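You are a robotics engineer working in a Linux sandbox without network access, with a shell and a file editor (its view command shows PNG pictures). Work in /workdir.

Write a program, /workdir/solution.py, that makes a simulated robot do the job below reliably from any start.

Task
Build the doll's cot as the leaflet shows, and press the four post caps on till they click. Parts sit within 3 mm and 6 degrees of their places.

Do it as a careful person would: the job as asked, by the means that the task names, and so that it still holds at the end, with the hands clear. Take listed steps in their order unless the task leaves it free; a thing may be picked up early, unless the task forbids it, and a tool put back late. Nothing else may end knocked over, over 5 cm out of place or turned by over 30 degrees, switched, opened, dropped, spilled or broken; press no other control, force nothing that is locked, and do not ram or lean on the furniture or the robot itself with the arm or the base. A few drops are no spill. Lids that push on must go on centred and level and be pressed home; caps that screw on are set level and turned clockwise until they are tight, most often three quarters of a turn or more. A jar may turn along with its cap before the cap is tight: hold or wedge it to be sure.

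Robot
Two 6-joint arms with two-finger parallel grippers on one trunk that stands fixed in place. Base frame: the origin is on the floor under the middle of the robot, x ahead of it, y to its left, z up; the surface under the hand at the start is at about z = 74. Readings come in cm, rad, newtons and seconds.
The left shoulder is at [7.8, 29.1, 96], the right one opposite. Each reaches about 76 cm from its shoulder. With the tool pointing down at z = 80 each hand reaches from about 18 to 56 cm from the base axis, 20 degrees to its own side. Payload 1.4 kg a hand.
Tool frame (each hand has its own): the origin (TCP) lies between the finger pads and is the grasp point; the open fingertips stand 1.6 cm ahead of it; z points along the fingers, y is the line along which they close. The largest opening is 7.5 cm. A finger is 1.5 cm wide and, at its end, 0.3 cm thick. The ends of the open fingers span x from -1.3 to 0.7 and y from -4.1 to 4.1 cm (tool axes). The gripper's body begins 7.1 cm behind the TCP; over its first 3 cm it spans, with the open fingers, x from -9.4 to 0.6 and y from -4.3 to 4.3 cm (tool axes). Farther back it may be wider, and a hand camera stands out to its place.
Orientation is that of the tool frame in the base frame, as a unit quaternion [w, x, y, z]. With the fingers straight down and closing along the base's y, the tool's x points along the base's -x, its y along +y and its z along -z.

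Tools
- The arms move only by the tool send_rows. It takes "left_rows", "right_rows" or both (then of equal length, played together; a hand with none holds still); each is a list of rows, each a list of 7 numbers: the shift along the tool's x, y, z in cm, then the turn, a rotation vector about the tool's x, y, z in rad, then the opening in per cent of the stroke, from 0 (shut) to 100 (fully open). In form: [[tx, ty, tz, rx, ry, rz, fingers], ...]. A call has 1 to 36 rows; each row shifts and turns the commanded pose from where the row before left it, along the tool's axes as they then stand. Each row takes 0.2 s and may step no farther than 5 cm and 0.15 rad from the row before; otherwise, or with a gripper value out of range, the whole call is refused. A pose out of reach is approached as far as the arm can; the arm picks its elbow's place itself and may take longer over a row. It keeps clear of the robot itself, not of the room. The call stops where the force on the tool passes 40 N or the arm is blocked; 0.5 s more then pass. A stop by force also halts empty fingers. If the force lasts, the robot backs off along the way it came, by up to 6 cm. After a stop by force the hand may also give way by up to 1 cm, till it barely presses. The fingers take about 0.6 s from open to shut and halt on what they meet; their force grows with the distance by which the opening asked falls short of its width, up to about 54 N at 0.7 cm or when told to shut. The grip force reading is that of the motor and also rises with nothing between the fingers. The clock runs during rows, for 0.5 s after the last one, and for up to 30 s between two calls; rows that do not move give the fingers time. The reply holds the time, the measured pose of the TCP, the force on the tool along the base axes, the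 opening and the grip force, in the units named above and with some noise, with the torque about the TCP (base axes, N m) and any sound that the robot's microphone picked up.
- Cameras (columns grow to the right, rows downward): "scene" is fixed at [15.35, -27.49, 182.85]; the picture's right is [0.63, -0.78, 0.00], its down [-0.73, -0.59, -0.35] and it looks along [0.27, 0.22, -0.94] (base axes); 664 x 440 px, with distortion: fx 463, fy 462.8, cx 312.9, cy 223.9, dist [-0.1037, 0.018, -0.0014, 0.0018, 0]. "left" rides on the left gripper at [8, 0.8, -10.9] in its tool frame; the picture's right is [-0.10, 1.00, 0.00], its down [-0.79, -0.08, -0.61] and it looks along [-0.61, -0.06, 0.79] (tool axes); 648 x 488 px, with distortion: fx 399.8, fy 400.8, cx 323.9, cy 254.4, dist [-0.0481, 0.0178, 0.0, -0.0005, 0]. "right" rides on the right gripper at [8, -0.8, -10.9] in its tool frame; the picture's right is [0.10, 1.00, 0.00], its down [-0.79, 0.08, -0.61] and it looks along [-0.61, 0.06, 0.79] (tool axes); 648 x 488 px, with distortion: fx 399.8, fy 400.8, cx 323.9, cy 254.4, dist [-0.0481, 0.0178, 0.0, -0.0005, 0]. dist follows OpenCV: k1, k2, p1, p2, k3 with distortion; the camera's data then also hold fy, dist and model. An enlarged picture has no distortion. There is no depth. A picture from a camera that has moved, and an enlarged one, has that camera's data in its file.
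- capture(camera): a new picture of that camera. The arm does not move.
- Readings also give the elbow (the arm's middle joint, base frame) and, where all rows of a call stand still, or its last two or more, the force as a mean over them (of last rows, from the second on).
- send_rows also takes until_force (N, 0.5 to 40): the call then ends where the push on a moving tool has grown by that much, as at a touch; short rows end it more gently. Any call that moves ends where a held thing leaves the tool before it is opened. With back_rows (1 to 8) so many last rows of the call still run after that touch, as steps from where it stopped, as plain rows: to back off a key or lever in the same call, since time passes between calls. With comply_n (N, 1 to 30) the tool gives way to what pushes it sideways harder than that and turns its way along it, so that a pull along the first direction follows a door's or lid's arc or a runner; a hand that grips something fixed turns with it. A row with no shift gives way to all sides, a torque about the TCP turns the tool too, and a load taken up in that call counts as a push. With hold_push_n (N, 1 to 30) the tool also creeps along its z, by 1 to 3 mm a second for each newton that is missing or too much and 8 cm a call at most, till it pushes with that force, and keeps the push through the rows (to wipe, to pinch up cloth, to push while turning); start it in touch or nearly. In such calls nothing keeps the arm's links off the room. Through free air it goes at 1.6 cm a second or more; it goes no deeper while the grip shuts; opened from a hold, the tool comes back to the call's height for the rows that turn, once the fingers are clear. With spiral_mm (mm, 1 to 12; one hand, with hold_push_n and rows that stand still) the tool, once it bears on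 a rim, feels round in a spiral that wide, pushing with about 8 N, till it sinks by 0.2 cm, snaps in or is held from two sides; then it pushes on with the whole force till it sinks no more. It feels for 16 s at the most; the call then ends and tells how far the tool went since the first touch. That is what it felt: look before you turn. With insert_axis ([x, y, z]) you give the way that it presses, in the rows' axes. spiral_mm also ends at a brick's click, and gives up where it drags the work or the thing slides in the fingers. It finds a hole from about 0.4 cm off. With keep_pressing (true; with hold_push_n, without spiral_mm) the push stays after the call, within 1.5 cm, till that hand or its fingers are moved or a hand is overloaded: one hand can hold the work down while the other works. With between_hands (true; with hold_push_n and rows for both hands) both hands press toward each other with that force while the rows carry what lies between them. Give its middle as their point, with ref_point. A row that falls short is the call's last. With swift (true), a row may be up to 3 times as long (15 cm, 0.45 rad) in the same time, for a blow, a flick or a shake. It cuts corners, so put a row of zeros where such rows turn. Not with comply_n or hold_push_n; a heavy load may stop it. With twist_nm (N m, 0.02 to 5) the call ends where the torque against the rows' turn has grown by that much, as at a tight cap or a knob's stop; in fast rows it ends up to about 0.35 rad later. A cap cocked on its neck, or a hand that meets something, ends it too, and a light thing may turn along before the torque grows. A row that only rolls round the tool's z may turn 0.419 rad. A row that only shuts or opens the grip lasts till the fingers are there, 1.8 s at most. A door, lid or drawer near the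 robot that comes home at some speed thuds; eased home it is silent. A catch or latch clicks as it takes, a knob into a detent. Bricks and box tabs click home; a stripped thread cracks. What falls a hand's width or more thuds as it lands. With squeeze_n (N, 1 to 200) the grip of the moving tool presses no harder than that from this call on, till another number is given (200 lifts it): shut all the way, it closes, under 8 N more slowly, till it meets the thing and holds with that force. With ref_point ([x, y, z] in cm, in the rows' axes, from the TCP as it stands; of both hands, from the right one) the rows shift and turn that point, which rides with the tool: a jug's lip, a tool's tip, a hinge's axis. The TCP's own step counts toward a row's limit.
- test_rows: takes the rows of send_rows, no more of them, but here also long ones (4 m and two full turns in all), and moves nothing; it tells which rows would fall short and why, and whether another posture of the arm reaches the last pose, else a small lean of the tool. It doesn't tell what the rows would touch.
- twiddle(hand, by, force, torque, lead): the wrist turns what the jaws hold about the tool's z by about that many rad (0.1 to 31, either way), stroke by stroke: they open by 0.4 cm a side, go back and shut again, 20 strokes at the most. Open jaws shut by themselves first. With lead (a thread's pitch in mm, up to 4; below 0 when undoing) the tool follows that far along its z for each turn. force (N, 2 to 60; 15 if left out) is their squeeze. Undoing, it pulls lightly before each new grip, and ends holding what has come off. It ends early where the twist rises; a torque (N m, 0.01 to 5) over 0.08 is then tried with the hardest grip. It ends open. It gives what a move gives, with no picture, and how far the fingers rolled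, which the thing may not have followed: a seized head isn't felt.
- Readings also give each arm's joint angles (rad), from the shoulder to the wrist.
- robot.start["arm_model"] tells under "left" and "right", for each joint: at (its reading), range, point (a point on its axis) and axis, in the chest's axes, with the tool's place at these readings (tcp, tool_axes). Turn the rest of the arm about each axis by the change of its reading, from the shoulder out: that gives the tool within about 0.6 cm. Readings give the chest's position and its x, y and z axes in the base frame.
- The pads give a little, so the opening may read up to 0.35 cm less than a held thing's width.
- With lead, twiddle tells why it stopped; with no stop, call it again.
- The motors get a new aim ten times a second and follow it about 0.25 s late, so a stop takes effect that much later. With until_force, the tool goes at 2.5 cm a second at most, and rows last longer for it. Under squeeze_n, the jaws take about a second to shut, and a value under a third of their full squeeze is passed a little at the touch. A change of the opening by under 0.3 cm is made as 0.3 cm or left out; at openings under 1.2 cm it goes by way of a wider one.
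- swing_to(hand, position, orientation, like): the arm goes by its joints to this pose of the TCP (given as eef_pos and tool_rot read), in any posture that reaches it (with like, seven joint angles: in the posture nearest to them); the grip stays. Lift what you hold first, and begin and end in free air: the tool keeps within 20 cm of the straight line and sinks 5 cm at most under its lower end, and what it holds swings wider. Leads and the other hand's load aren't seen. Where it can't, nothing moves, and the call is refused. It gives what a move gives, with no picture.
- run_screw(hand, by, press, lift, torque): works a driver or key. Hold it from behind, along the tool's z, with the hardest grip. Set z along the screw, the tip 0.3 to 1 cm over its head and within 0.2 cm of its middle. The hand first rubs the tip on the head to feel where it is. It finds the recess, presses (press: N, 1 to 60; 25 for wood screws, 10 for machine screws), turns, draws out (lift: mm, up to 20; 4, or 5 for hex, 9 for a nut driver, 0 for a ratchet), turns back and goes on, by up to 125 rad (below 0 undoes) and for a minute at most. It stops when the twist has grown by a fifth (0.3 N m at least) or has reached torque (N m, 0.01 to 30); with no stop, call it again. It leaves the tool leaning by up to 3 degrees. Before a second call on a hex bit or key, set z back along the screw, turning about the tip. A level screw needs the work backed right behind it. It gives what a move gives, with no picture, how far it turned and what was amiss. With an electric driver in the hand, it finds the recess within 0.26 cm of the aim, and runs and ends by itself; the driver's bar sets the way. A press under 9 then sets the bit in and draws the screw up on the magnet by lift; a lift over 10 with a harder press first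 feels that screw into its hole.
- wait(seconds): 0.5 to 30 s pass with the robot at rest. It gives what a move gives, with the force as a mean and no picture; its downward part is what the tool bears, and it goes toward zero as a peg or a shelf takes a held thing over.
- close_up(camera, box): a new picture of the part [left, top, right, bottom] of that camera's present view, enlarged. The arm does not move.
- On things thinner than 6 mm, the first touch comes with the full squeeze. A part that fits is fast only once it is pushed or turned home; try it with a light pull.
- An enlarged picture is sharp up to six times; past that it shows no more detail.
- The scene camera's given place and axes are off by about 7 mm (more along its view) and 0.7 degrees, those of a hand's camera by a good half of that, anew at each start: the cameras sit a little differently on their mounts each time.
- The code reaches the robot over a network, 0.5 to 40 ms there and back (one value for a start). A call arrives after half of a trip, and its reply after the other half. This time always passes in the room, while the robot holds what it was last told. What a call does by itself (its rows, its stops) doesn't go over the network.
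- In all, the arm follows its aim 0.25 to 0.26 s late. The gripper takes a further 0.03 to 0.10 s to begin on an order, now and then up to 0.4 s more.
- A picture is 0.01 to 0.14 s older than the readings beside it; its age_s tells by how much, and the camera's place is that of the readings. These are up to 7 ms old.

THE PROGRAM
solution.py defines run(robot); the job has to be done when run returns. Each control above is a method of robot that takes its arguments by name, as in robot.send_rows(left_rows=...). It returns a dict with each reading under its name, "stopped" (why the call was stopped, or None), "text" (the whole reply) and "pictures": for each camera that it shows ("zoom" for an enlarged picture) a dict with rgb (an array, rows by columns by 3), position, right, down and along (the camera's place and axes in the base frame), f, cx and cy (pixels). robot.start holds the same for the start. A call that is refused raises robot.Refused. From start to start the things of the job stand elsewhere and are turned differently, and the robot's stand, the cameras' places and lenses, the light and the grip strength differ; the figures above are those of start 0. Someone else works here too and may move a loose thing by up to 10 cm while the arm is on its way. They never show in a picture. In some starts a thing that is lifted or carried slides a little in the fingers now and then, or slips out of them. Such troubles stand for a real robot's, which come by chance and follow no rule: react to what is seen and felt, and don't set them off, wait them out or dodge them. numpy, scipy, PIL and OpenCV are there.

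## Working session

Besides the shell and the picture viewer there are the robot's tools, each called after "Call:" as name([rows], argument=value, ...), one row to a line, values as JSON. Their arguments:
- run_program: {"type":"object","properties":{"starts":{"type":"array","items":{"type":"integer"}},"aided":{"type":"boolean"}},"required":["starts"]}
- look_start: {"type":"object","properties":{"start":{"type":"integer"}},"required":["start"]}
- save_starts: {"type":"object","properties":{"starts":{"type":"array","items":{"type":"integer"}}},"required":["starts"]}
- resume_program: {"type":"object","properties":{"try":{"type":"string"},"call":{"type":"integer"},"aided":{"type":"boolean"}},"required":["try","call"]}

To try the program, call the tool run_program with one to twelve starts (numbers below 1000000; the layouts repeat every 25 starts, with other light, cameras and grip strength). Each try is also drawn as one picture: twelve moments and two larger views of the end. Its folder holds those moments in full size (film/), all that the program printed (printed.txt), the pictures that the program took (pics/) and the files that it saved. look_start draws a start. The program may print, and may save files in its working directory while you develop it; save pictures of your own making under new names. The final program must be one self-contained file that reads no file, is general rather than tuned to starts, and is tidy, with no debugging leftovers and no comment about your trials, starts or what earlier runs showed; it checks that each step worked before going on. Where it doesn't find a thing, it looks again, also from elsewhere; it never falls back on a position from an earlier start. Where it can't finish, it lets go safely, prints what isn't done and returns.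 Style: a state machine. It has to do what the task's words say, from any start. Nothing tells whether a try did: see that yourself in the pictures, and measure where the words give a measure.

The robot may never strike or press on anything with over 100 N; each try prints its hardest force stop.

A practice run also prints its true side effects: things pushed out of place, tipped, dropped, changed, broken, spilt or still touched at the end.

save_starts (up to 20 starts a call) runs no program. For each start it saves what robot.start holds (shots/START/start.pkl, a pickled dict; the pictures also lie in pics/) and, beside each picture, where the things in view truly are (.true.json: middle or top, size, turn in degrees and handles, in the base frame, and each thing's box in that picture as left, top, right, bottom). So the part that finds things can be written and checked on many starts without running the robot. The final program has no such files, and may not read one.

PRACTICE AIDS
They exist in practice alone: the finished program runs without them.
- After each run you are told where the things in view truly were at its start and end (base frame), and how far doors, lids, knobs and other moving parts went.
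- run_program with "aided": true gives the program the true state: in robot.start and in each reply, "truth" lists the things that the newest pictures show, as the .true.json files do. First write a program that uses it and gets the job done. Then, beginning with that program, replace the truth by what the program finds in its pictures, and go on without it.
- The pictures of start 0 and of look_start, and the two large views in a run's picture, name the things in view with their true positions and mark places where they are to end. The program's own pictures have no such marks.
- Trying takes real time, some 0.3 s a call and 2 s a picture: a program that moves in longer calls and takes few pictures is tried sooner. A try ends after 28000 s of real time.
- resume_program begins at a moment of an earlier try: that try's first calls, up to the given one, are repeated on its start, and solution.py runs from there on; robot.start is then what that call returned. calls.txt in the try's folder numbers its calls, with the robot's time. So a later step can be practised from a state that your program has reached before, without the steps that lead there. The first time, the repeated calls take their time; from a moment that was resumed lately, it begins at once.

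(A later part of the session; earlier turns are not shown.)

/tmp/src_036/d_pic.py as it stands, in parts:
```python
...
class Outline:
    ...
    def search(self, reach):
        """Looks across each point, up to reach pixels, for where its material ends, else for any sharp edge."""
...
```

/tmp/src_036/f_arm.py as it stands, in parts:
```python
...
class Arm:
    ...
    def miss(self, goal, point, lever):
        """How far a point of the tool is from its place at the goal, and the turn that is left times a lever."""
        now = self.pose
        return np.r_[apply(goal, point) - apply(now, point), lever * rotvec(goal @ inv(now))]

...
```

```bash
cd /workdir; sed -n 624,815p runs/036_start525/log.txt | cut -c1-190
```

```text
[896 p192 109s] == approach right top rail [ 42. -45.] to [ 0.  -6.4 13.5] pitch 0.45 at [0.  0.  1.8] cost 2.6
[900 p193 109s] frame in 193 right None [41.798 -5.794  1.31 ]
[900 p193 109s]   loose top rail 193 n=344 0.88 0.85 0.73 x=0.3
[902 p194 110s] frame in 194 right None [41.798 -5.794  1.31 ]
[902 p194 110s]   loose top rail 194 n=178 0.99 0.99 0.93 x=0.2
[902 p194 110s] change [-0.048 -0.215  0.023  0.     0.002 -0.01 ]
[902 p194 110s] == grip
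[906 p194 110s] descent [-0.063 -0.026 -0.395 -0.004  0.01  -0.002]
[909 p194 110s] grasp miss [-0.112  0.023  0.011 -0.005 -0.006  0.002]
[911 p194 110s] opening 2.15 2.2
[912 p194 110s] == carry right top rail [ 42. -45.] to [ 0.  -6.4 13.5] pitch 0.45 at [0.  0.  1.8] cost 2.6
[916 p195 110s] frame in 195 right 156 0.94 0.93 0.74 x=0.8 [41.787 -5.783  1.31 ]
[917 p196 110s]   held in 196 n=165 0.96 0.88 0.86 x=0.8 [ 0.038  0.017  0.052 -0.001 -0.004 -0.003] ERR None
[919 p197 110s] frame in 197 right 149 0.85 0.69 0.76 x=1.1 [41.77  -5.774  1.31 ]
[919 p197 110s]   held in 197 n=169 0.93 0.92 0.81 x=0.4 [ 0.03   0.017  0.079 -0.001 -0.005 -0.004] ERR None
[919 p197 110s] == enter
[925 p198 110s] frame in 198 right 151 0.81 0.67 0.60 x=0.9 [41.773 -5.78   1.31 ]
[925 p198 110s]   held in 198 n=170 0.90 0.90 0.72 x=0.6 [ 0.026  0.017  0.088 -0.001 -0.007 -0.004] ERR None
[925 p198 110s] miss [-0.049 -0.08  -0.084 -0.044  0.068  0.014]
[930 p198 111s]   press -0.13763505953002664
[933 p199 111s] frame in 199 right 148 0.85 0.68 0.76 x=0.9 [41.714 -5.751  1.311]
[933 p199 111s]   held in 199 n=170 0.94 0.93 0.82 x=0.5 [ 0.024  0.018  0.095 -0.    -0.009 -0.003] ERR None
[939 p200 111s] frame in 200 right 151 0.79 0.64 0.55 x=1.1 [41.736 -5.761  1.31 ]
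[939 p200 111s]   held in 200 n=170 0.92 0.92 0.80 x=0.5 [ 0.024  0.019  0.1    0.    -0.01  -0.003] ERR None
[939 p200 111s] miss [ 0.069  0.021 -0.081 -0.005  0.026  0.018]
[944 p200 111s]   press -0.16542190928812772
[947 p201 111s] frame in 201 right 150 0.85 0.71 0.75 x=0.9 [41.674 -5.722  1.31 ]
[947 p201 111s]   held in 201 n=170 0.94 0.93 0.82 x=0.4 [ 0.022  0.02   0.104  0.001 -0.011 -0.003] ERR None
[953 p202 111s] frame in 202 right 150 0.90 0.71 0.84 x=0.5 [41.676 -5.697  1.31 ]
[953 p202 111s]   held in 202 n=170 0.95 0.95 0.83 x=0.5 [ 0.019  0.021  0.108  0.001 -0.013 -0.003] ERR None
[953 p202 111s] miss [-0.121 -0.151 -0.69  -0.092  0.143 -0.028]
[959 p203 112s] frame in 203 right 150 0.83 0.67 0.62 x=1.1 [41.691 -5.706  1.31 ]
[959 p203 112s]   held in 203 n=170 0.94 0.94 0.83 x=0.4 [ 0.018  0.021  0.111  0.001 -0.014 -0.003] ERR None
[959 p203 112s] miss [ 0.001 -0.089 -0.128 -0.045  0.063 -0.022]
[964 p203 112s]   press -0.11853121953903667
[967 p204 112s] frame in 204 right 150 0.80 0.67 0.69 x=0.3 [41.675 -5.694  1.312]
[967 p204 112s]   held in 204 n=170 0.94 0.94 0.83 x=0.4 [ 0.017  0.022  0.113  0.002 -0.015 -0.004] ERR None
[973 p205 112s] frame in 205 right 151 0.84 0.67 0.61 x=0.3 [41.673 -5.677  1.312]
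[973 p205 112s]   held in 205 n=170 0.94 0.94 0.83 x=0.4 [ 0.018  0.022  0.115  0.002 -0.016 -0.004] ERR None
[973 p205 112s] miss [ 0.051 -0.015  0.208 -0.027 -0.017  0.021]
[978 p205 112s]   press -0.1633321209454408
[981 p206 112s] frame in 206 right 149 0.84 0.69 0.72 x=0.7 [41.69  -5.703  1.311]
[981 p206 112s]   held in 206 n=170 0.94 0.93 0.83 x=0.5 [ 0.018  0.022  0.121  0.002 -0.015 -0.004] ERR None
[987 p207 112s] frame in 207 right 150 0.87 0.67 0.71 x=1.2 [41.723 -5.744  1.309]
[987 p207 112s]   held in 207 n=170 0.94 0.93 0.82 x=0.3 [ 0.017  0.022  0.124  0.003 -0.015 -0.004] ERR None
[987 p207 112s] miss [-0.02  -0.048 -0.144 -0.006  0.055 -0.018]
[992 p207 112s]   press -0.1715032775288563
[995 p208 113s] frame in 208 right 150 0.87 0.72 0.80 x=0.7 [41.678 -5.709  1.309]
[995 p208 113s]   held in 208 n=170 0.94 0.93 0.83 x=0.1 [ 0.018  0.022  0.126  0.003 -0.014 -0.004] ERR None
[1002 p209 113s] frame in 209 right 149 0.84 0.68 0.67 x=1.0 [41.707 -5.734  1.309]
[1002 p209 113s]   held in 209 n=170 0.93 0.92 0.81 x=0.1 [ 0.017  0.022  0.126  0.003 -0.014 -0.004] ERR None
[1002 p209 113s] miss [ 0.087  0.029 -0.184  0.029  0.014  0.006]
[1007 p209 113s]   press -0.12147909019680014
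[1010 p210 113s] frame in 210 right 150 0.86 0.69 0.73 x=0.6 [41.688 -5.693  1.312]
[1010 p210 113s]   held in 210 n=170 0.94 0.93 0.83 x=0.2 [ 0.016  0.022  0.126  0.003 -0.015 -0.004] ERR None
[1010 p210 113s] TROUBLE the top rail does not go in
[1010 p210 113s] == recover
[1012 p210 113s] == choose
[1012 p210 113s] == carry right top rail [48. -7.] to [ 0.   6.4 13.5] pitch 0.45 at [0.  0.  1.8] cost 1.8
[1014 p211 113s] frame in 211 right 218 0.84 0.83 0.66 x=1.7 [41.746 -5.803  1.31 ]
[1015 p212 114s]   held in 212 n=168 0.93 0.92 0.81 x=0.2 [ 0.017  0.024  0.126  0.004 -0.015 -0.005] ERR None
[1017 p213 114s] frame in 213 right 173 0.76 0.73 0.27 x=0.7 [41.723 -5.79   1.31 ]
[1017 p213 114s]   held in 213 n=170 0.92 0.86 0.79 x=0.1 [ 0.017  0.024  0.125  0.004 -0.015 -0.005] ERR None
[1017 p213 114s] == enter
[1024 p214 114s] frame in 214 right 171 0.71 0.70 0.40 x=1.4 [41.733 -5.819  1.309]
[1024 p214 114s]   held in 214 n=170 0.91 0.84 0.80 x=0.1 [ 0.018  0.024  0.126  0.004 -0.015 -0.004] ERR None
[1024 p214 114s] miss [-0.117 -0.205 -0.027 -0.064  0.09  -0.069]
[1029 p215 114s] frame in 215 right 173 0.82 0.79 0.37 x=0.5 [41.735 -5.823  1.309]
[1029 p215 114s]   held in 215 n=170 0.91 0.85 0.78 x=0.0 [ 0.018  0.024  0.125  0.004 -0.015 -0.005] ERR None
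[1029 p215 114s] miss [-0.014 -0.028 -0.087  0.016 -0.017 -0.043]
[1034 p215 114s]   press -0.14280296195514097
[1037 p216 114s] frame in 216 right 176 0.81 0.78 0.37 x=1.0 [41.702 -5.768  1.307]
[1037 p216 114s]   held in 216 n=171 0.93 0.87 0.82 x=0.4 [ 0.017  0.024  0.122  0.004 -0.016 -0.005] ERR None
[1044 p217 115s] frame in 217 right 175 0.81 0.78 0.36 x=0.4 [41.699 -5.754  1.306]
[1044 p217 115s]   held in 217 n=170 0.93 0.87 0.80 x=0.3 [ 0.016  0.024  0.121  0.005 -0.016 -0.005] ERR None
[1044 p217 115s] miss [-0.023  0.117  0.066  0.066  0.02   0.052]
[1049 p218 115s] frame in 218 right 174 0.78 0.75 0.29 x=0.4 [41.701 -5.752  1.306]
[1049 p218 115s]   held in 218 n=171 0.92 0.85 0.79 x=0.2 [ 0.016  0.024  0.121  0.005 -0.017 -0.005] ERR None
[1049 p218 115s] miss [-0.053  0.015  0.019 -0.028  0.023  0.003]
[1054 p218 115s]   press -0.11253111607253174
[1057 p219 115s] frame in 219 right 190 0.78 0.75 0.37 x=0.9 [41.682 -5.699  1.305]
[1057 p219 115s]   held in 219 n=171 0.93 0.85 0.80 x=0.5 [ 0.015  0.023  0.116  0.005 -0.018 -0.006] ERR None
[1063 p220 115s] frame in 220 right 173 0.83 0.83 0.56 x=2.1 [41.73  -5.702  1.302]
[1063 p220 115s]   held in 220 n=171 0.93 0.85 0.80 x=0.4 [ 0.017  0.023  0.117  0.005 -0.019 -0.006] ERR None
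[1063 p220 115s] miss [ 0.066 -0.077 -0.072 -0.073  0.09  -0.04 ]
[1068 p221 115s] frame in 221 right 174 0.93 0.91 0.80 x=0.8 [41.726 -5.688  1.301]
[1068 p221 115s]   held in 221 n=170 0.92 0.86 0.81 x=0.3 [ 0.018  0.023  0.119  0.006 -0.02  -0.006] ERR None
[1068 p221 115s] miss [ 0.051 -0.009  0.113 -0.056  0.049  0.028]
[1073 p221 115s]   press -0.9331908598469596
[1073 p221 115s] == seat
[1074 p221 115s]   down 0.1743504708397836
[1075 p221 115s]   home -0.02428842946339671 [1.1, -0.1, 6.9] 
[1078 p221 115s] == check
[1079 p222 116s] frame in 222 right 359 0.94 0.93 0.73 x=1.0 [41.729 -5.653  1.304]
[1079 p222 116s] placed 165 0.97 [ 0.001 -0.012  0.032  0.005  0.005  0.001] None 0.97 other 165 160 [-0.04  -0.213 -1.029  0.002  0.008  0.002]
[1079 p222 116s] == go_on
[1079 p222 116s] == choose
[1079 p222 116s] == approach right top rail [ 36. -40.] to [ 0.  -6.4 13.5] pitch 0.60 at [0.  0.  1.8] cost 2.5
[1083 p223 116s] frame in 223 right 54 0.85 0.85 0.67 x=2.3 [41.76  -5.782  1.302]
[1083 p223 117s]   loose top rail 223 n=328 0.98 0.98 0.93 x=0.2
[1085 p224 117s] frame in 224 right None [41.76  -5.782  1.302]
[1085 p224 117s]   loose top rail 224 n=175 0.98 0.98 0.92 x=0.1
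[1085 p224 117s] change [ 0.013 -0.208  0.027  0.001  0.002 -0.008]
[1085 p224 117s] == grip
[1088 p224 117s] descent [ 0.409 -0.077 -0.259  0.005 -0.043  0.007]
[1091 p224 117s] grasp miss [-0.026  0.021  0.074 -0.012 -0.01  -0.002]
[1093 p224 117s] opening 2.15 2.2
[1094 p224 117s] == carry right top rail [ 37. -40.] to [ 0.  -6.4 13.5] pitch 0.60 at [0.  0.  1.8] cost 2.5
[1098 p225 117s] frame in 225 right 245 0.89 0.82 0.85 x=1.0 [41.757 -5.761  1.303]
[1099 p226 117s]   held in 226 n=167 0.96 0.94 0.80 x=0.7 [ 0.031  0.014  0.035 -0.002 -0.004 -0.003] ERR None
[1101 p227 117s] frame in 227 right 241 0.90 0.74 0.79 x=1.5 [41.731 -5.759  1.304]
[1101 p227 117s]   held in 227 n=170 0.90 0.80 0.80 x=0.3 [ 0.026  0.015  0.048 -0.002 -0.005 -0.003] ERR None
[1101 p227 117s] == enter
[1108 p228 118s] frame in 228 right 239 0.84 0.67 0.48 x=0.7 [41.735 -5.769  1.305]
[1108 p228 118s]   held in 228 n=170 0.91 0.84 0.69 x=0.2 [ 0.021  0.014  0.057 -0.002 -0.005 -0.003] ERR None
[1108 p228 118s] miss [ 0.049 -0.044  0.008 -0.015 -0.026 -0.009]
[1113 p228 118s]   press -0.2828662080925426
[1116 p229 118s] frame in 229 right 251 0.88 0.75 0.73 x=1.2 [41.666 -5.719  1.308]
[1116 p229 118s]   held in 229 n=171 0.90 0.83 0.74 x=0.5 [ 0.018  0.014  0.061 -0.001 -0.007 -0.003] ERR None
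[1122 p230 118s] frame in 230 right 239 0.92 0.78 0.80 x=0.2 [41.668 -5.718  1.308]
[1122 p230 118s]   held in 230 n=170 0.91 0.84 0.80 x=0.4 [ 0.017  0.015  0.065 -0.001 -0.008 -0.003] ERR None
[1122 p230 118s] miss [ 0.019 -0.088 -0.036 -0.07   0.005  0.008]
[1127 p230 118s]   press -0.15347435837384182
[1130 p231 118s] frame in 231 right 239 0.87 0.75 0.75 x=0.5 [41.651 -5.722  1.31 ]
[1130 p231 118s]   held in 231 n=171 0.90 0.82 0.69 x=0.1 [ 0.015  0.016  0.067 -0.001 -0.008 -0.003] ERR None
[1137 p232 118s] frame in 232 right 241 0.87 0.74 0.67 x=1.2 [41.679 -5.732  1.309]
[1137 p232 119s]   held in 232 n=170 0.89 0.83 0.74 x=0.2 [ 0.015  0.017  0.07  -0.001 -0.009 -0.004] ERR None
[1137 p232 119s] miss [ 0.092 -0.037  0.066  0.027 -0.008  0.027]
[1142 p232 119s]   press -0.17789825253075264
[1145 p233 119s] frame in 233 right 248 0.85 0.75 0.63 x=0.6 [41.66 -5.68  1.31]
[1145 p233 119s]   held in 233 n=170 0.89 0.83 0.64 x=0.1 [ 0.014  0.017  0.072 -0.001 -0.009 -0.004] ERR None
[1151 p234 119s] frame in 234 right 241 0.85 0.71 0.55 x=0.3 [41.665 -5.677  1.31 ]
[1151 p234 119s]   held in 234 n=169 0.88 0.83 0.64 x=0.1 [ 0.013  0.018  0.074 -0.001 -0.009 -0.004] ERR None
[1151 p234 119s] miss [ 0.106  0.064  0.09  -0.026  0.01   0.078]
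[1155 p235 119s] frame in 235 right 239 0.83 0.69 0.59 x=0.7 [41.67 -5.68  1.31]
[1155 p235 119s]   held in 235 n=170 0.89 0.84 0.64 x=0.1 [ 0.012  0.018  0.076 -0.    -0.009 -0.004] ERR None
[1155 p235 119s] miss [ 0.027 -0.036 -0.054 -0.01   0.03  -0.019]
[1160 p235 119s]   press -0.1568915463564906
[1163 p236 119s] frame in 236 right 240 0.85 0.76 0.65 x=0.5 [41.658 -5.675  1.311]
[1163 p236 119s]   held in 236 n=170 0.90 0.82 0.74 x=0.2 [ 0.013  0.019  0.076 -0.    -0.01  -0.004] ERR None
[1169 p237 120s] frame in 237 right 242 0.87 0.74 0.54 x=1.3 [41.695 -5.701  1.309]
[1169 p237 120s]   held in 237 n=169 0.91 0.84 0.69 x=0.2 [ 0.011  0.018  0.076  0.    -0.01  -0.004] ERR None
[1169 p237 120s] miss [ 0.069  0.046 -0.184  0.005  0.05   0.032]
[1174 p237 120s]   press -0.18764878253114148
[1177 p238 120s] frame in 238 right 250 0.82 0.69 0.59 x=0.3 [41.692 -5.705  1.311]
[1177 p238 120s]   held in 238 n=169 0.89 0.83 0.74 x=0.2 [ 0.012  0.02   0.078  0.    -0.011 -0.004] ERR None
[1183 p239 120s] frame in 239 right 240 0.84 0.68 0.49 x=1.1 [41.724 -5.721  1.31 ]
[1183 p239 120s]   held in 239 n=170 0.91 0.84 0.78 x=0.1 [ 0.011  0.02   0.08   0.    -0.011 -0.004] ERR None
[1183 p239 120s] miss [ 0.089  0.019  0.06   0.011 -0.032 -0.012]
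[1188 p239 120s]   press -0.19131285266449538
[1191 p240 120s] frame in 240 right 247 0.86 0.79 0.68 x=0.4 [41.698 -5.698  1.309]
[1191 p240 120s]   held in 240 n=170 0.91 0.85 0.78 x=0.2 [ 0.011  0.02   0.08   0.    -0.011 -0.004] ERR None
[1191 p240 120s] TROUBLE the top rail does not go in
[1191 p240 120s] == recover
[1194 p240 120s] == choose
[1194 p240 120s] == carry right top rail [47. -8.] to [ 0.  -6.4 13.5] pitch 0.60 at [0.  0.  1.8] cost 4.4
[1196 p241 121s] frame in 241 right 235 0.87 0.79 0.83 x=1.9 [41.753 -5.835  1.306]
[1197 p242 121s]   held in 242 n=168 0.96 0.90 0.81 x=0.1 [ 0.01   0.02   0.079  0.    -0.012 -0.004] ERR None
[1199 p243 121s] frame in 243 right 243 0.88 0.74 0.75 x=1.2 [41.724 -5.814  1.308]
[1199 p243 121s]   held in 243 n=170 0.90 0.83 0.71 x=0.1 [ 0.01   0.02   0.08   0.    -0.012 -0.004] ERR None
[1199 p243 121s] == enter
[1206 p244 121s] frame in 244 right 239 0.87 0.73 0.71 x=0.9 [41.733 -5.819  1.307]
[1206 p244 121s]   held in 244 n=170 0.91 0.86 0.73 x=0.1 [ 0.011  0.02   0.082  0.    -0.012 -0.004] ERR None
[1206 p244 121s] miss [-0.052 -0.037  0.075 -0.081  0.073  0.014]
[1211 p244 121s]   press -0.17218687503086016
[1214 p245 122s] frame in 245 right 240 0.86 0.72 0.71 x=1.0 [41.687 -5.761  1.309]
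[1214 p245 122s]   held in 245 n=170 0.93 0.87 0.79 x=0.2 [ 0.01   0.02   0.082  0.001 -0.012 -0.004] ERR None
[1221 p246 122s] frame in 246 right 239 0.87 0.75 0.66 x=0.9 [41.707 -5.763  1.308]
[1221 p246 122s]   held in 246 n=170 0.91 0.85 0.64 x=0.1 [ 0.01   0.02   0.081  0.001 -0.012 -0.004] ERR None
[1221 p246 122s] miss [ 0.039 -0.097 -0.085 -0.028  0.024  0.007]
[1223 p247 122s] frame in 247 right 240 0.87 0.74 0.71 x=1.8 [41.727 -5.783  1.308]
[1223 p247 122s]   held in 247 n=170 0.92 0.87 0.69 x=0.1 [ 0.01   0.021  0.081  0.001 -0.013 -0.004] ERR None
[1223 p247 122s] miss [ 0.047 -0.061 -0.044 -0.008  0.024 -0.022]
[1228 p247 122s]   press -0.12685366569655798
[1231 p248 122s] frame in 248 right 243 0.90 0.79 0.78 x=0.9 [41.685 -5.732  1.309]
[1231 p248 122s]   held in 248 n=170 0.91 0.86 0.69 x=0.1 [ 0.011  0.021  0.081  0.001 -0.013 -0.004] ERR None
[1237 p249 122s] frame in 249 right 240 0.85 0.69 0.48 x=0.9 [41.715 -5.747  1.308]
[1237 p249 122s]   held in 249 n=170 0.91 0.85 0.78 x=0.1 [ 0.01   0.021  0.082  0.001 -0.013 -0.004] ERR None
[1237 p249 122s] miss [ 0.003 -0.081  0.041  0.006  0.005 -0.002]
[1242 p249 123s]   press -1.3588676440255654
[1242 p249 123s] == seat
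[1243 p249 123s]   down 0.22250198796925247
[1244 p249 123s]   home -0.018930503206533444 [4.0, 0.3, 3.8] 
[1247 p249 123s] == check
[1248 p250 123s] frame in 250 right 426 0.89 0.80 0.68 x=1.2 [41.678 -5.817  1.309]
[1248 p250 123s] placed 162 0.99 [ 0.    -0.003 -0.006  0.002  0.002 -0.   ] None 0.9 other 162 161 [-0.008 -0.029 -0.588  0.002  0.005 -0.   ]
[1248 p250 123s] == go_on
[1248 p250 123s] == choose
[1248 p250 124s] == approach right post cap [ 61. -26.] to [11.9 -6.4 14.9] pitch 0.75 at [-0.5  0.3  1.8] cost 4.2
[1251 p251 124s] frame in 251 right 180 0.96 0.93 0.79 x=1.4 [41.702 -5.89   1.308]
[1251 p251 124s]   loose post cap 251 n=68 1.00 1.00 1.00 x=0.2
[1253 p252 124s] frame in 252 right None [41.702 -5.89   1.308]
```

```bash
cd /workdir; grep -n "PECKS =" -A2 src/*.py; cat > /tmp/st.py <<'E'
import glob,re,sys,collections
import numpy as np
for run in ['031','032','033','035','036']:
    st=collections.defaultdict(list); miss=collections.defaultdict(list)
    for d in sorted(glob.glob(f'runs/{run}_start*')):
        try: L=open(d+'/log.txt').read().split('\n')
        except: continue
        kind=None;n=0
        for l in L:
            m=re.search(r'== carry (\w+) (.*?) \[',l)
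            if m: kind=m[2]
            if '  press ' in l: n+=1
            m=re.search(r'\] miss \[(.*)\]',l)
            if m and kind:
                v=np.array(m[1].split(),float); miss[kind].append(v)
            if '== seat' in l:
                st[kind].append(n); n=0
    print(run)
    for k in sorted(st):
        a=np.array(st[k]); M=np.array(miss[k])
        print('  %-10s n=%d mean %.2f first %.2f max %d'%(k,len(a),a.mean(),(a==1).mean(),a.max()),' miss xy rms %.3f z %.3f rot %.3f'%(np.sqrt((M[:,:2]**2).sum(1).mean()),np.sqrt((M[:,2]**2).mean()),np.sqrt((M[:,3:]**2).sum(1).mean())), sorted(a)[::-1][:8] if k=='top rail' else '')
E
python3 /tmp/st.py | sed 's/np.int64//g'
```

```text
src/m_job.py:9:PECKS = 0.05 * np.array([(0, 0), (0, 0), (2, 1), (-2, -1), (1, -2), (-1, 2)])
src/m_job.py-10-
src/m_job.py-11-
031
  footboard  n=11 mean 1.36 first 0.64 max 2  miss xy rms 0.178 z 0.184 rot 0.056 
  headboard  n=11 mean 1.64 first 0.64 max 4  miss xy rms 0.184 z 0.206 rot 0.064 
  post cap   n=44 mean 1.09 first 0.91 max 2  miss xy rms 0.183 z 0.166 rot 0.061 
  slat       n=35 mean 1.14 first 0.89 max 3  miss xy rms 0.146 z 0.090 rot 0.038 
  spindle    n=88 mean 1.34 first 0.75 max 4  miss xy rms 0.201 z 0.144 rot 0.056 
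  top rail   n=22 mean 1.36 first 0.77 max 4  miss xy rms 0.185 z 0.159 rot 0.097 [(4), (3), (2), (2), (2), (1), (1), (1)]
032
  footboard  n=12 mean 1.25 first 0.92 max 4  miss xy rms 0.156 z 0.110 rot 0.054 
  headboard  n=12 mean 2.17 first 0.58 max 4  miss xy rms 0.204 z 0.218 rot 0.066 
  post cap   n=44 mean 1.25 first 0.84 max 3  miss xy rms 0.193 z 0.161 rot 0.062 
  slat       n=36 mean 1.17 first 0.89 max 4  miss xy rms 0.160 z 0.092 rot 0.041 
  spindle    n=96 mean 1.49 first 0.81 max 11  miss xy rms 0.195 z 0.129 rot 0.046 
  top rail   n=23 mean 1.09 first 0.91 max 2  miss xy rms 0.207 z 0.203 rot 0.095 [(2), (2), (1), (1), (1), (1), (1), (1)]
033
  footboard  n=12 mean 1.33 first 0.75 max 3  miss xy rms 0.169 z 0.120 rot 0.052 
  headboard  n=11 mean 2.36 first 0.36 max 6  miss xy rms 0.161 z 0.225 rot 0.060 
  post cap   n=44 mean 1.32 first 0.89 max 6  miss xy rms 0.172 z 0.156 rot 0.059 
  slat       n=34 mean 1.03 first 0.97 max 2  miss xy rms 0.137 z 0.092 rot 0.036 
  spindle    n=88 mean 1.48 first 0.78 max 21  miss xy rms 0.186 z 0.147 rot 0.047 
  top rail   n=22 mean 1.73 first 0.82 max 13  miss xy rms 0.192 z 0.133 rot 0.109 [(13), (3), (2), (2), (1), (1), (1), (1)]
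035
  footboard  n=12 mean 1.17 first 0.83 max 2  miss xy rms 0.172 z 0.186 rot 0.053 
  headboard  n=11 mean 1.45 first 0.82 max 4  miss xy rms 0.152 z 0.151 rot 0.045 
  post cap   n=40 mean 1.85 first 0.80 max 17  miss xy rms 0.231 z 0.180 rot 0.073 
  slat       n=36 mean 1.19 first 0.86 max 4  miss xy rms 0.158 z 0.099 rot 0.036 
  spindle    n=90 mean 1.32 first 0.79 max 6  miss xy rms 0.182 z 0.140 rot 0.047 
  top rail   n=21 mean 1.24 first 0.86 max 3  miss xy rms 0.235 z 0.175 rot 0.132 [(3), (3), (2), (1), (1), (1), (1), (1)]
036
  footboard  n=12 mean 1.17 first 0.83 max 2  miss xy rms 0.139 z 0.125 rot 0.039 
  headboard  n=12 mean 1.58 first 0.67 max 5  miss xy rms 0.127 z 0.141 rot 0.043 
  post cap   n=48 mean 1.08 first 0.92 max 2  miss xy rms 0.142 z 0.116 rot 0.050 
  slat       n=36 mean 1.31 first 0.86 max 8  miss xy rms 0.157 z 0.122 rot 0.035 
  spindle    n=96 mean 1.38 first 0.79 max 7  miss xy rms 0.166 z 0.117 rot 0.043 
  top rail   n=24 mean 2.08 first 0.71 max 9  miss xy rms 0.124 z 0.127 rot 0.070 [(9), (9), (7), (2), (2), (2), (2), (1)]
```

```bash
cd /workdir; ls runs/036_start525 | grep -v -E "state|\.pk$" | head; grep -n "frame" runs/036_start525/printed.txt | head -5; tail -c 1500 runs/036_start525/calls.txt | head -5; grep -E "frame in" runs/036_start525/log.txt | awk 'NR%8==0' | tail -22 | cut -c1-110; sed -n '/^.797 p/,/^.953 p/p' runs/036_start532/log.txt | cut -c1-130 | grep -E "frame in|press|TROUBLE|==" | tail -42
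```

```text
calls.txt
film
film.png
log.txt
pics
printed.txt
solution.py
pture
1363 1849.8 s capture
1364 1851.9 s send_rows
1365 1851.9 s capture
1366 1853.1 s send_rows
[434 p94 71s] frame in 93 right 406 0.92 0.90 0.71 x=0.6 [41.779 -5.809  1.312]
[462 p102 73s] frame in 101 right 351 0.90 0.88 0.66 x=0.3 [41.828 -5.756  1.31 ]
[488 p109 75s] frame in 109 right 327 0.70 0.62 0.50 x=0.3 [41.817 -5.737  1.308]
[537 p118 78s] frame in 118 left 198 0.93 0.90 0.81 x=1.3 [41.778 -5.833  1.314]
[583 p127 83s] frame in 127 right None [41.779 -5.862  1.305]
[632 p136 86s] frame in 136 right 370 0.90 0.89 0.77 x=0.5 [41.752 -5.888  1.309]
[674 p146 90s] frame in 146 left 306 0.89 0.87 0.52 x=1.5 [41.741 -5.982  1.305]
[720 p155 96s] frame in 155 left None [41.603 -5.915  1.303]
[750 p163 98s] frame in 163 left 315 0.70 0.65 0.20 x=1.3 [41.811 -5.786  1.308]
[792 p172 100s] frame in 172 left 238 0.63 0.62 0.26 x=0.4 [41.723 -5.866  1.306]
[843 p180 103s] frame in 180 left 365 0.92 0.91 0.78 x=2.0 [41.766 -5.874  1.304]
[879 p190 108s] frame in 189 right 264 0.82 0.76 0.71 x=0.8 [41.807 -5.808  1.306]
[925 p198 110s] frame in 198 right 151 0.81 0.67 0.60 x=0.9 [41.773 -5.78   1.31 ]
[981 p206 112s] frame in 206 right 149 0.84 0.69 0.72 x=0.7 [41.69  -5.703  1.311]
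[1029 p215 114s] frame in 215 right 173 0.82 0.79 0.37 x=0.5 [41.735 -5.823  1.309]
[1083 p223 116s] frame in 223 right 54 0.85 0.85 0.67 x=2.3 [41.76  -5.782  1.302]
[1137 p232 118s] frame in 232 right 241 0.87 0.74 0.67 x=1.2 [41.679 -5.732  1.309]
[1191 p240 120s] frame in 240 right 247 0.86 0.79 0.68 x=0.4 [41.698 -5.698  1.309]
[1237 p249 122s] frame in 249 right 240 0.85 0.69 0.48 x=0.9 [41.715 -5.747  1.308]
[1295 p258 126s] frame in 258 right 548 0.87 0.85 0.69 x=2.2 [41.705 -5.851  1.308]
[1348 p267 130s] frame in 267 left None [41.73  -5.839  1.308]
[1412 p277 133s] frame in 277 right 528 0.96 0.94 0.89 x=1.5 [41.769 -5.881  1.306]
[804 p180 83s] frame in 180 right None [37.361 -9.682  1.512]
[804 p180 83s] == grip
[812 p180 83s] == carry right top rail [ 35. -45.] to [ 0.  -6.4 13.5] pitch 0.15 at [0.  0.  1.8] cost 2.1
[816 p181 84s] frame in 181 right 199 0.86 0.76 0.63 x=1.5 [37.411 -9.625  1.516]
[819 p183 84s] frame in 183 right 181 0.85 0.80 0.68 x=1.3 [37.429 -9.606  1.516]
[819 p183 84s] == enter
[826 p184 84s] frame in 184 right 180 0.83 0.79 0.61 x=2.2 [37.465 -9.59   1.516]
[831 p184 84s]   press -0.28234487023564725
[834 p185 84s] frame in 185 right 178 0.84 0.79 0.66 x=0.5 [37.479 -9.554  1.516]
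[841 p186 84s] frame in 186 right 180 0.90 0.82 0.80 x=0.8 [37.481 -9.526  1.516]
[846 p187 85s] frame in 187 right 181 0.86 0.79 0.62 x=0.7 [37.484 -9.514  1.516]
[851 p188 85s] frame in 188 right 180 0.87 0.79 0.70 x=0.7 [37.485 -9.517  1.517]
[856 p188 85s]   press -0.5901720012450369
[859 p189 85s] frame in 189 right 181 0.90 0.80 0.50 x=0.3 [37.496 -9.53   1.517]
[864 p190 85s] frame in 190 right 180 0.89 0.83 0.68 x=1.0 [37.526 -9.508  1.517]
[869 p191 86s] frame in 191 right 183 0.88 0.80 0.65 x=1.0 [37.518 -9.52   1.517]
[874 p192 86s] frame in 192 right 182 0.86 0.80 0.62 x=1.1 [37.517 -9.503  1.518]
[879 p192 86s]   press -0.15763604186506086
[882 p193 86s] frame in 193 right 181 0.93 0.81 0.68 x=0.5 [37.486 -9.479  1.52 ]
[888 p194 86s] frame in 194 right 180 0.88 0.82 0.74 x=0.9 [37.464 -9.449  1.519]
[893 p194 86s]   press -0.17453974303523978
[896 p195 86s] frame in 195 right 182 0.87 0.81 0.68 x=0.8 [37.495 -9.498  1.519]
[901 p196 87s] frame in 196 right 181 0.88 0.82 0.58 x=0.6 [37.512 -9.5    1.518]
[903 p197 87s] frame in 197 right 184 0.86 0.80 0.70 x=0.4 [37.516 -9.505  1.518]
[908 p197 87s]   press -0.20247949636595308
[911 p198 87s] frame in 198 right 187 0.84 0.79 0.60 x=0.6 [37.519 -9.546  1.516]
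[915 p199 87s] frame in 199 right 183 0.93 0.81 0.53 x=0.6 [37.535 -9.532  1.517]
[920 p199 87s]   press -0.2571824702318821
[923 p200 88s] frame in 200 right 179 0.86 0.80 0.73 x=0.3 [37.517 -9.505  1.517]
[923 p200 88s] TROUBLE the top rail does not go in
[923 p200 88s] == recover
[925 p200 88s] == choose
[925 p200 88s] == carry right top rail [ 44. -10.] to [ 0.   6.4 13.5] pitch 0.15 at [0.  0.  1.8] cost 1.6
[927 p201 88s] frame in 201 right 234 0.88 0.81 0.69 x=1.2 [37.565 -9.577  1.516]
[930 p203 88s] frame in 203 right 169 0.82 0.74 0.42 x=0.9 [37.551 -9.554  1.516]
[930 p203 88s] == enter
[937 p204 88s] frame in 204 right 202 0.68 0.63 0.31 x=1.0 [37.559 -9.565  1.516]
[942 p205 89s] frame in 205 right 202 0.71 0.67 0.28 x=0.3 [37.557 -9.567  1.515]
[947 p205 89s]   press -1.2180504882379637
[947 p205 89s] == seat
[952 p205 89s] == check
[953 p206 89s] frame in 206 right 399 0.87 0.80 0.54 x=1.0 [37.596 -9.518  1.513]
```

```bash
cd /workdir; cat tools/build.py; python3 tools/build.py final; python3 -m py_compile solution.py; wc solution.py; grep -n -E "dbg|truth|pickle|open\(|\.pk|import " solution.py; awk 'length>120' solution.py; grep -n -i -E "trial|start [0-9]|run [0-9]|earlier run|layout" solution.py; sed -n 1,40p solution.py
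```

```text
"""build.py [final] | [extra.py ...] [resume=path]"""
import sys,glob,base64
s=''.join(open(f).read() for f in sorted(glob.glob('/workdir/src/*.py')))
a=sys.argv[1:]
if a==['final']: s=''.join(l for l in s.splitlines(True) if not l.lstrip().startswith('dbg('))
else:
    s+=open('/workdir/tools/devwrap.py').read()
    for x in a:
        if x.startswith('resume='): s+=f"\nRESUME={base64.b64encode(open(x[7:],'rb').read())!r}\n"
        else: s+='\n'+open(x).read()
open('/workdir/solution.py','w').write(s)
compile(s,'solution.py','exec')
  2777  16811 139295 solution.py
17:import contextlib
18:import copy
19:import functools
20:import itertools
21:import math
23:import cv2
24:import numpy as np
25:from scipy import linalg, ndimage, optimize
26:from scipy.sparse import csgraph
27:from scipy.spatial import ConvexHull
28:from scipy.spatial.transform import Rotation
"""Builds the doll's cot in the leaflet's order: slats, boards, spindles, top rails, post caps.

The job is a state machine (`Job`, at the end of this file):

    survey -> calibrate -> choose -> approach -> grip -> [hand_over] -> carry -> dip or enter -> seat -> check -> choose

    choose -> search                 something is missing: look again from other places
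    choose -> press_cap              a cap is on its pin but has not clicked
    approach -> drag                 a flat part lies too far off to be taken
    grip -> set_down                 a part, or the frame, has to stand elsewhere to be in reach
    any state -> recover -> choose   a step did not work
    choose -> finish or give_up

All things are found by laying their outlines on the edges in the hand cameras' pictures. The same fits tell how
the soft arms truly stand. Lengths are in cm, angles in rad and forces in N.
"""
import contextlib
import copy
import functools
import itertools
import math

import cv2
import numpy as np
from scipy import linalg, ndimage, optimize
from scipy.sparse import csgraph
from scipy.spatial import ConvexHull
from scipy.spatial.transform import Rotation

# ---------------------------------------------------------------- poses


def pose(rot=None, at=(0, 0, 0)):
    """A 4 x 4 pose from a rotation matrix and a place."""
    T = np.eye(4)
    if rot is not None:
        T[:3, :3] = rot
    T[:3, 3] = at
    return T
```

```bash
cd /workdir; cat /tmp/shove_a.txt /tmp/shove_b.txt | awk '{print $NF, $(NF-1)}' | awk '{print $2}' | sed 's/[0-9]//g' | sort | uniq -c | sort -rn | head -12; sed -n 1,135p src/m_job.py
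```

```text
     37 ]tttddeeeeeeeellpppp
     19 tttddeeeeeeeellpppp
     18 tddeeeeeeeellpppp
     17 ttddeeeeeeeellpppp
     14 lpppp
     10 ]ttddeeeeeeeellpppp
      9 ppp
      9 pp
      8 pppp
      5 ]tddeeeeeeeellpppp
      5 ]ppp
      4 llpppp


# ---------------------------------------------------------------- the job

SURVEY = {"left": (-0.9, -0.6, -0.3, 0.0, 0.3), "right": (0.9, 0.55, 0.2, -0.1, -0.4, -0.7)}  # headings
CALIBRATION_VIEWS = 4
MOST_SETBACKS, MOST_SECONDS = 9, 4000  # for one part, and for the job
FRAME_WEIGHT, DRAG_PUSH, CAP_DEPTH = 4.0, 2.5, 0.19
PECKS = 0.05 * np.array([(0, 0), (0, 0), (2, 1), (-2, -1), (1, -2), (-1, 2)])


class Job:
    """The state machine: each state does one step and returns the next state."""

    def __init__(self, robot):
        self.link, self.calibration = Link(robot), Calibration()
        self.arms = {hand: Arm(self.link, self.calibration, hand) for hand in SIDE}
        self.sight = Sight(self.link, self.calibration)
        self.mover, self.planner = Mover(self.arms, self.sight), Planner(self.arms, self.sight)
        self.frame = self.sight.frame
        self.errand, self.searches, self.views, self.lost_at = None, 0, [], []
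        self.askew, self.watched, self.surveyed = np.eye(4), False, False
        self.loose_caps, self.silent_caps = [], 0

    def step(self, state):
        try:
            return state()
        except (Trouble, np.linalg.LinAlgError) as trouble:
            print(f"Setback: {trouble}.")
            dbg("TROUBLE", trouble)
            self.planner.setbacks += 1
            return self.give_up if self.planner.setbacks > MOST_SETBACKS else self.recover

    @property
    def held(self):
        return next((thing for thing in self.sight.kit if isinstance(thing.parent, Arm)), None)

    # ---- finding the kit

    def survey(self):
        """Each hand looks over its side of the table."""
        for arm in self.arms.values():
            arm.find_aim()
            self.mover.rest(arm)
        self.views = []
        for hand, arm in self.arms.items():
            own = []
            for i, heading in enumerate(SURVEY[hand]):
                heading += 0.1 * self.planner.setbacks * (-1) ** self.planner.setbacks
                self.mover.go(arm, fan_pose(hand, heading, *((26, 105, 0.3) if i % 2 else (20, 100, 0.0))))
                own.append(self.sight.look(arm))
            self.mover.rest(arm)
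            self.sight.learn_mount(own)
            self.views += own
        if not self.sight.take_stock(self.views):
            raise Trouble("the frame is not in sight")
        return self.calibrate

    def calibrate(self):
        """Each hand looks at the frame from several sides, which tells how the hand truly lies."""
        for hand, arm in self.arms.items():
            height = OVERHEAD if self.sight.missing() else 12.0
            poses = self.mover.free_viewpoints(arm, apply(self.frame.pose, (0, 0, 6)), height)
            postures, taken = arm.solve(poses), [view.q for view in self.views if view.hand == hand]
            for _ in range(CALIBRATION_VIEWS):
                novelty = np.linalg.norm((postures[:, None] - taken) * [1, 1, 1, 1, 1, 0.5], axis=2).min(1)
                self.mover.go(arm, poses[novelty.argmax()])
                taken.append(arm.q)
                self.views.append(self.sight.look(arm))
                self.sight.sight_frame(self.views[-1], wide=True)
            self.mover.rest(arm)
        self.sight.take_stock(self.views)
        self.views, self.surveyed, self.planner.setbacks = [], True, 0
        return self.choose

    def search(self):
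        """Looks where a thing got lost and over the table, each time from other places, till nothing is missing."""
        self.searches += 1
        middle = np.array([45, -12, TABLE]) if self.frame.place is None else self.frame.pose[:3, 3]
        spots = [middle + (x, y, 0)
                 for x, y in ((0, 0), (14, 0), (-14, 0), (8, 22), (-10, 22), (12, -24), (-12, -24), (0, -42))]
        for spot in 2 * self.lost_at + spots:
            arm = self.arms["left" if spot[1] > (-1) ** self.searches * 12 else "right"]
            self.mover.rest(self.mover.other(arm))
            poses = self.mover.free_viewpoints(arm, spot)
            self.mover.visit(arm, poses, self.planner.dice.random(len(poses)))
            view = self.sight.look(arm)
            if self.sight.sight_frame(view, wide=True) or self.frame.place is not None:
                for thing in self.sight.missing():
                    self.sight.find(thing, [view])
            if not self.sight.missing():
                break
        return self.choose

    # ---- choosing and fetching

    def choose(self):
        if self.loose_caps:
            return self.press_cap
        if not self.planner.open_steps():
            return self.finish
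        if self.link.readings["t"] > MOST_SECONDS or self.frame.place is None and self.searches >= 3:
            return self.give_up
        if self.frame.place is None or self.sight.missing() and self.searches < 2:
            return self.search
        self.errand, self.askew, self.watched = self.planner.next_errand(self.held), np.eye(4), False
        if self.errand is None:
            self.planner.reconsider()
            self.searches = min(self.searches, 1)
            raise Trouble("there is no way to go on")
        return self.onward() if self.held else self.approach

    def onward(self):
        return self.hand_over if self.errand.sequel else self.carry if self.errand.slot else self.set_down

    def sighted(self, view, thing, wide=True):
        """Looks for a thing in a view, and at the frame if that is in it too."""
        was = thing.root.place
        if thing.root is self.frame:
            return self.sight.sight_frame(view, wide=True)
        self.sight.sight_frame(view, wide=self.planner.setbacks > 0)
        fit = self.sight.sight_loose(view, thing.root, wide)
        if not fit:
            thing.root.place = was
        return fit

    def seek(self, arm, thing, near):
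        """Looks for a thing from above, from up to three places; and once more at it if it turns up elsewhere."""
        for _ in range(2):
            was, others = thing.pose, [other for other in self.planner.standing() if other.root is not thing.root]
            views = self.mover.lookouts(arm, apply(was, (0, 0, min(thing.kind.height / 2, 6))), near, others)
            if not any(self.sighted(view, thing) for view in views):
                self.lose(thing.root)
            if not differs(was, thing.pose, 2.5, 0.4):
                return
```

```bash
cd /workdir; pkill -f shove.py; cp solution.py /tmp/final_037.py; rm -rf /tmp/src_037; cp -r src /tmp/src_037
```

```text
(no output)
```

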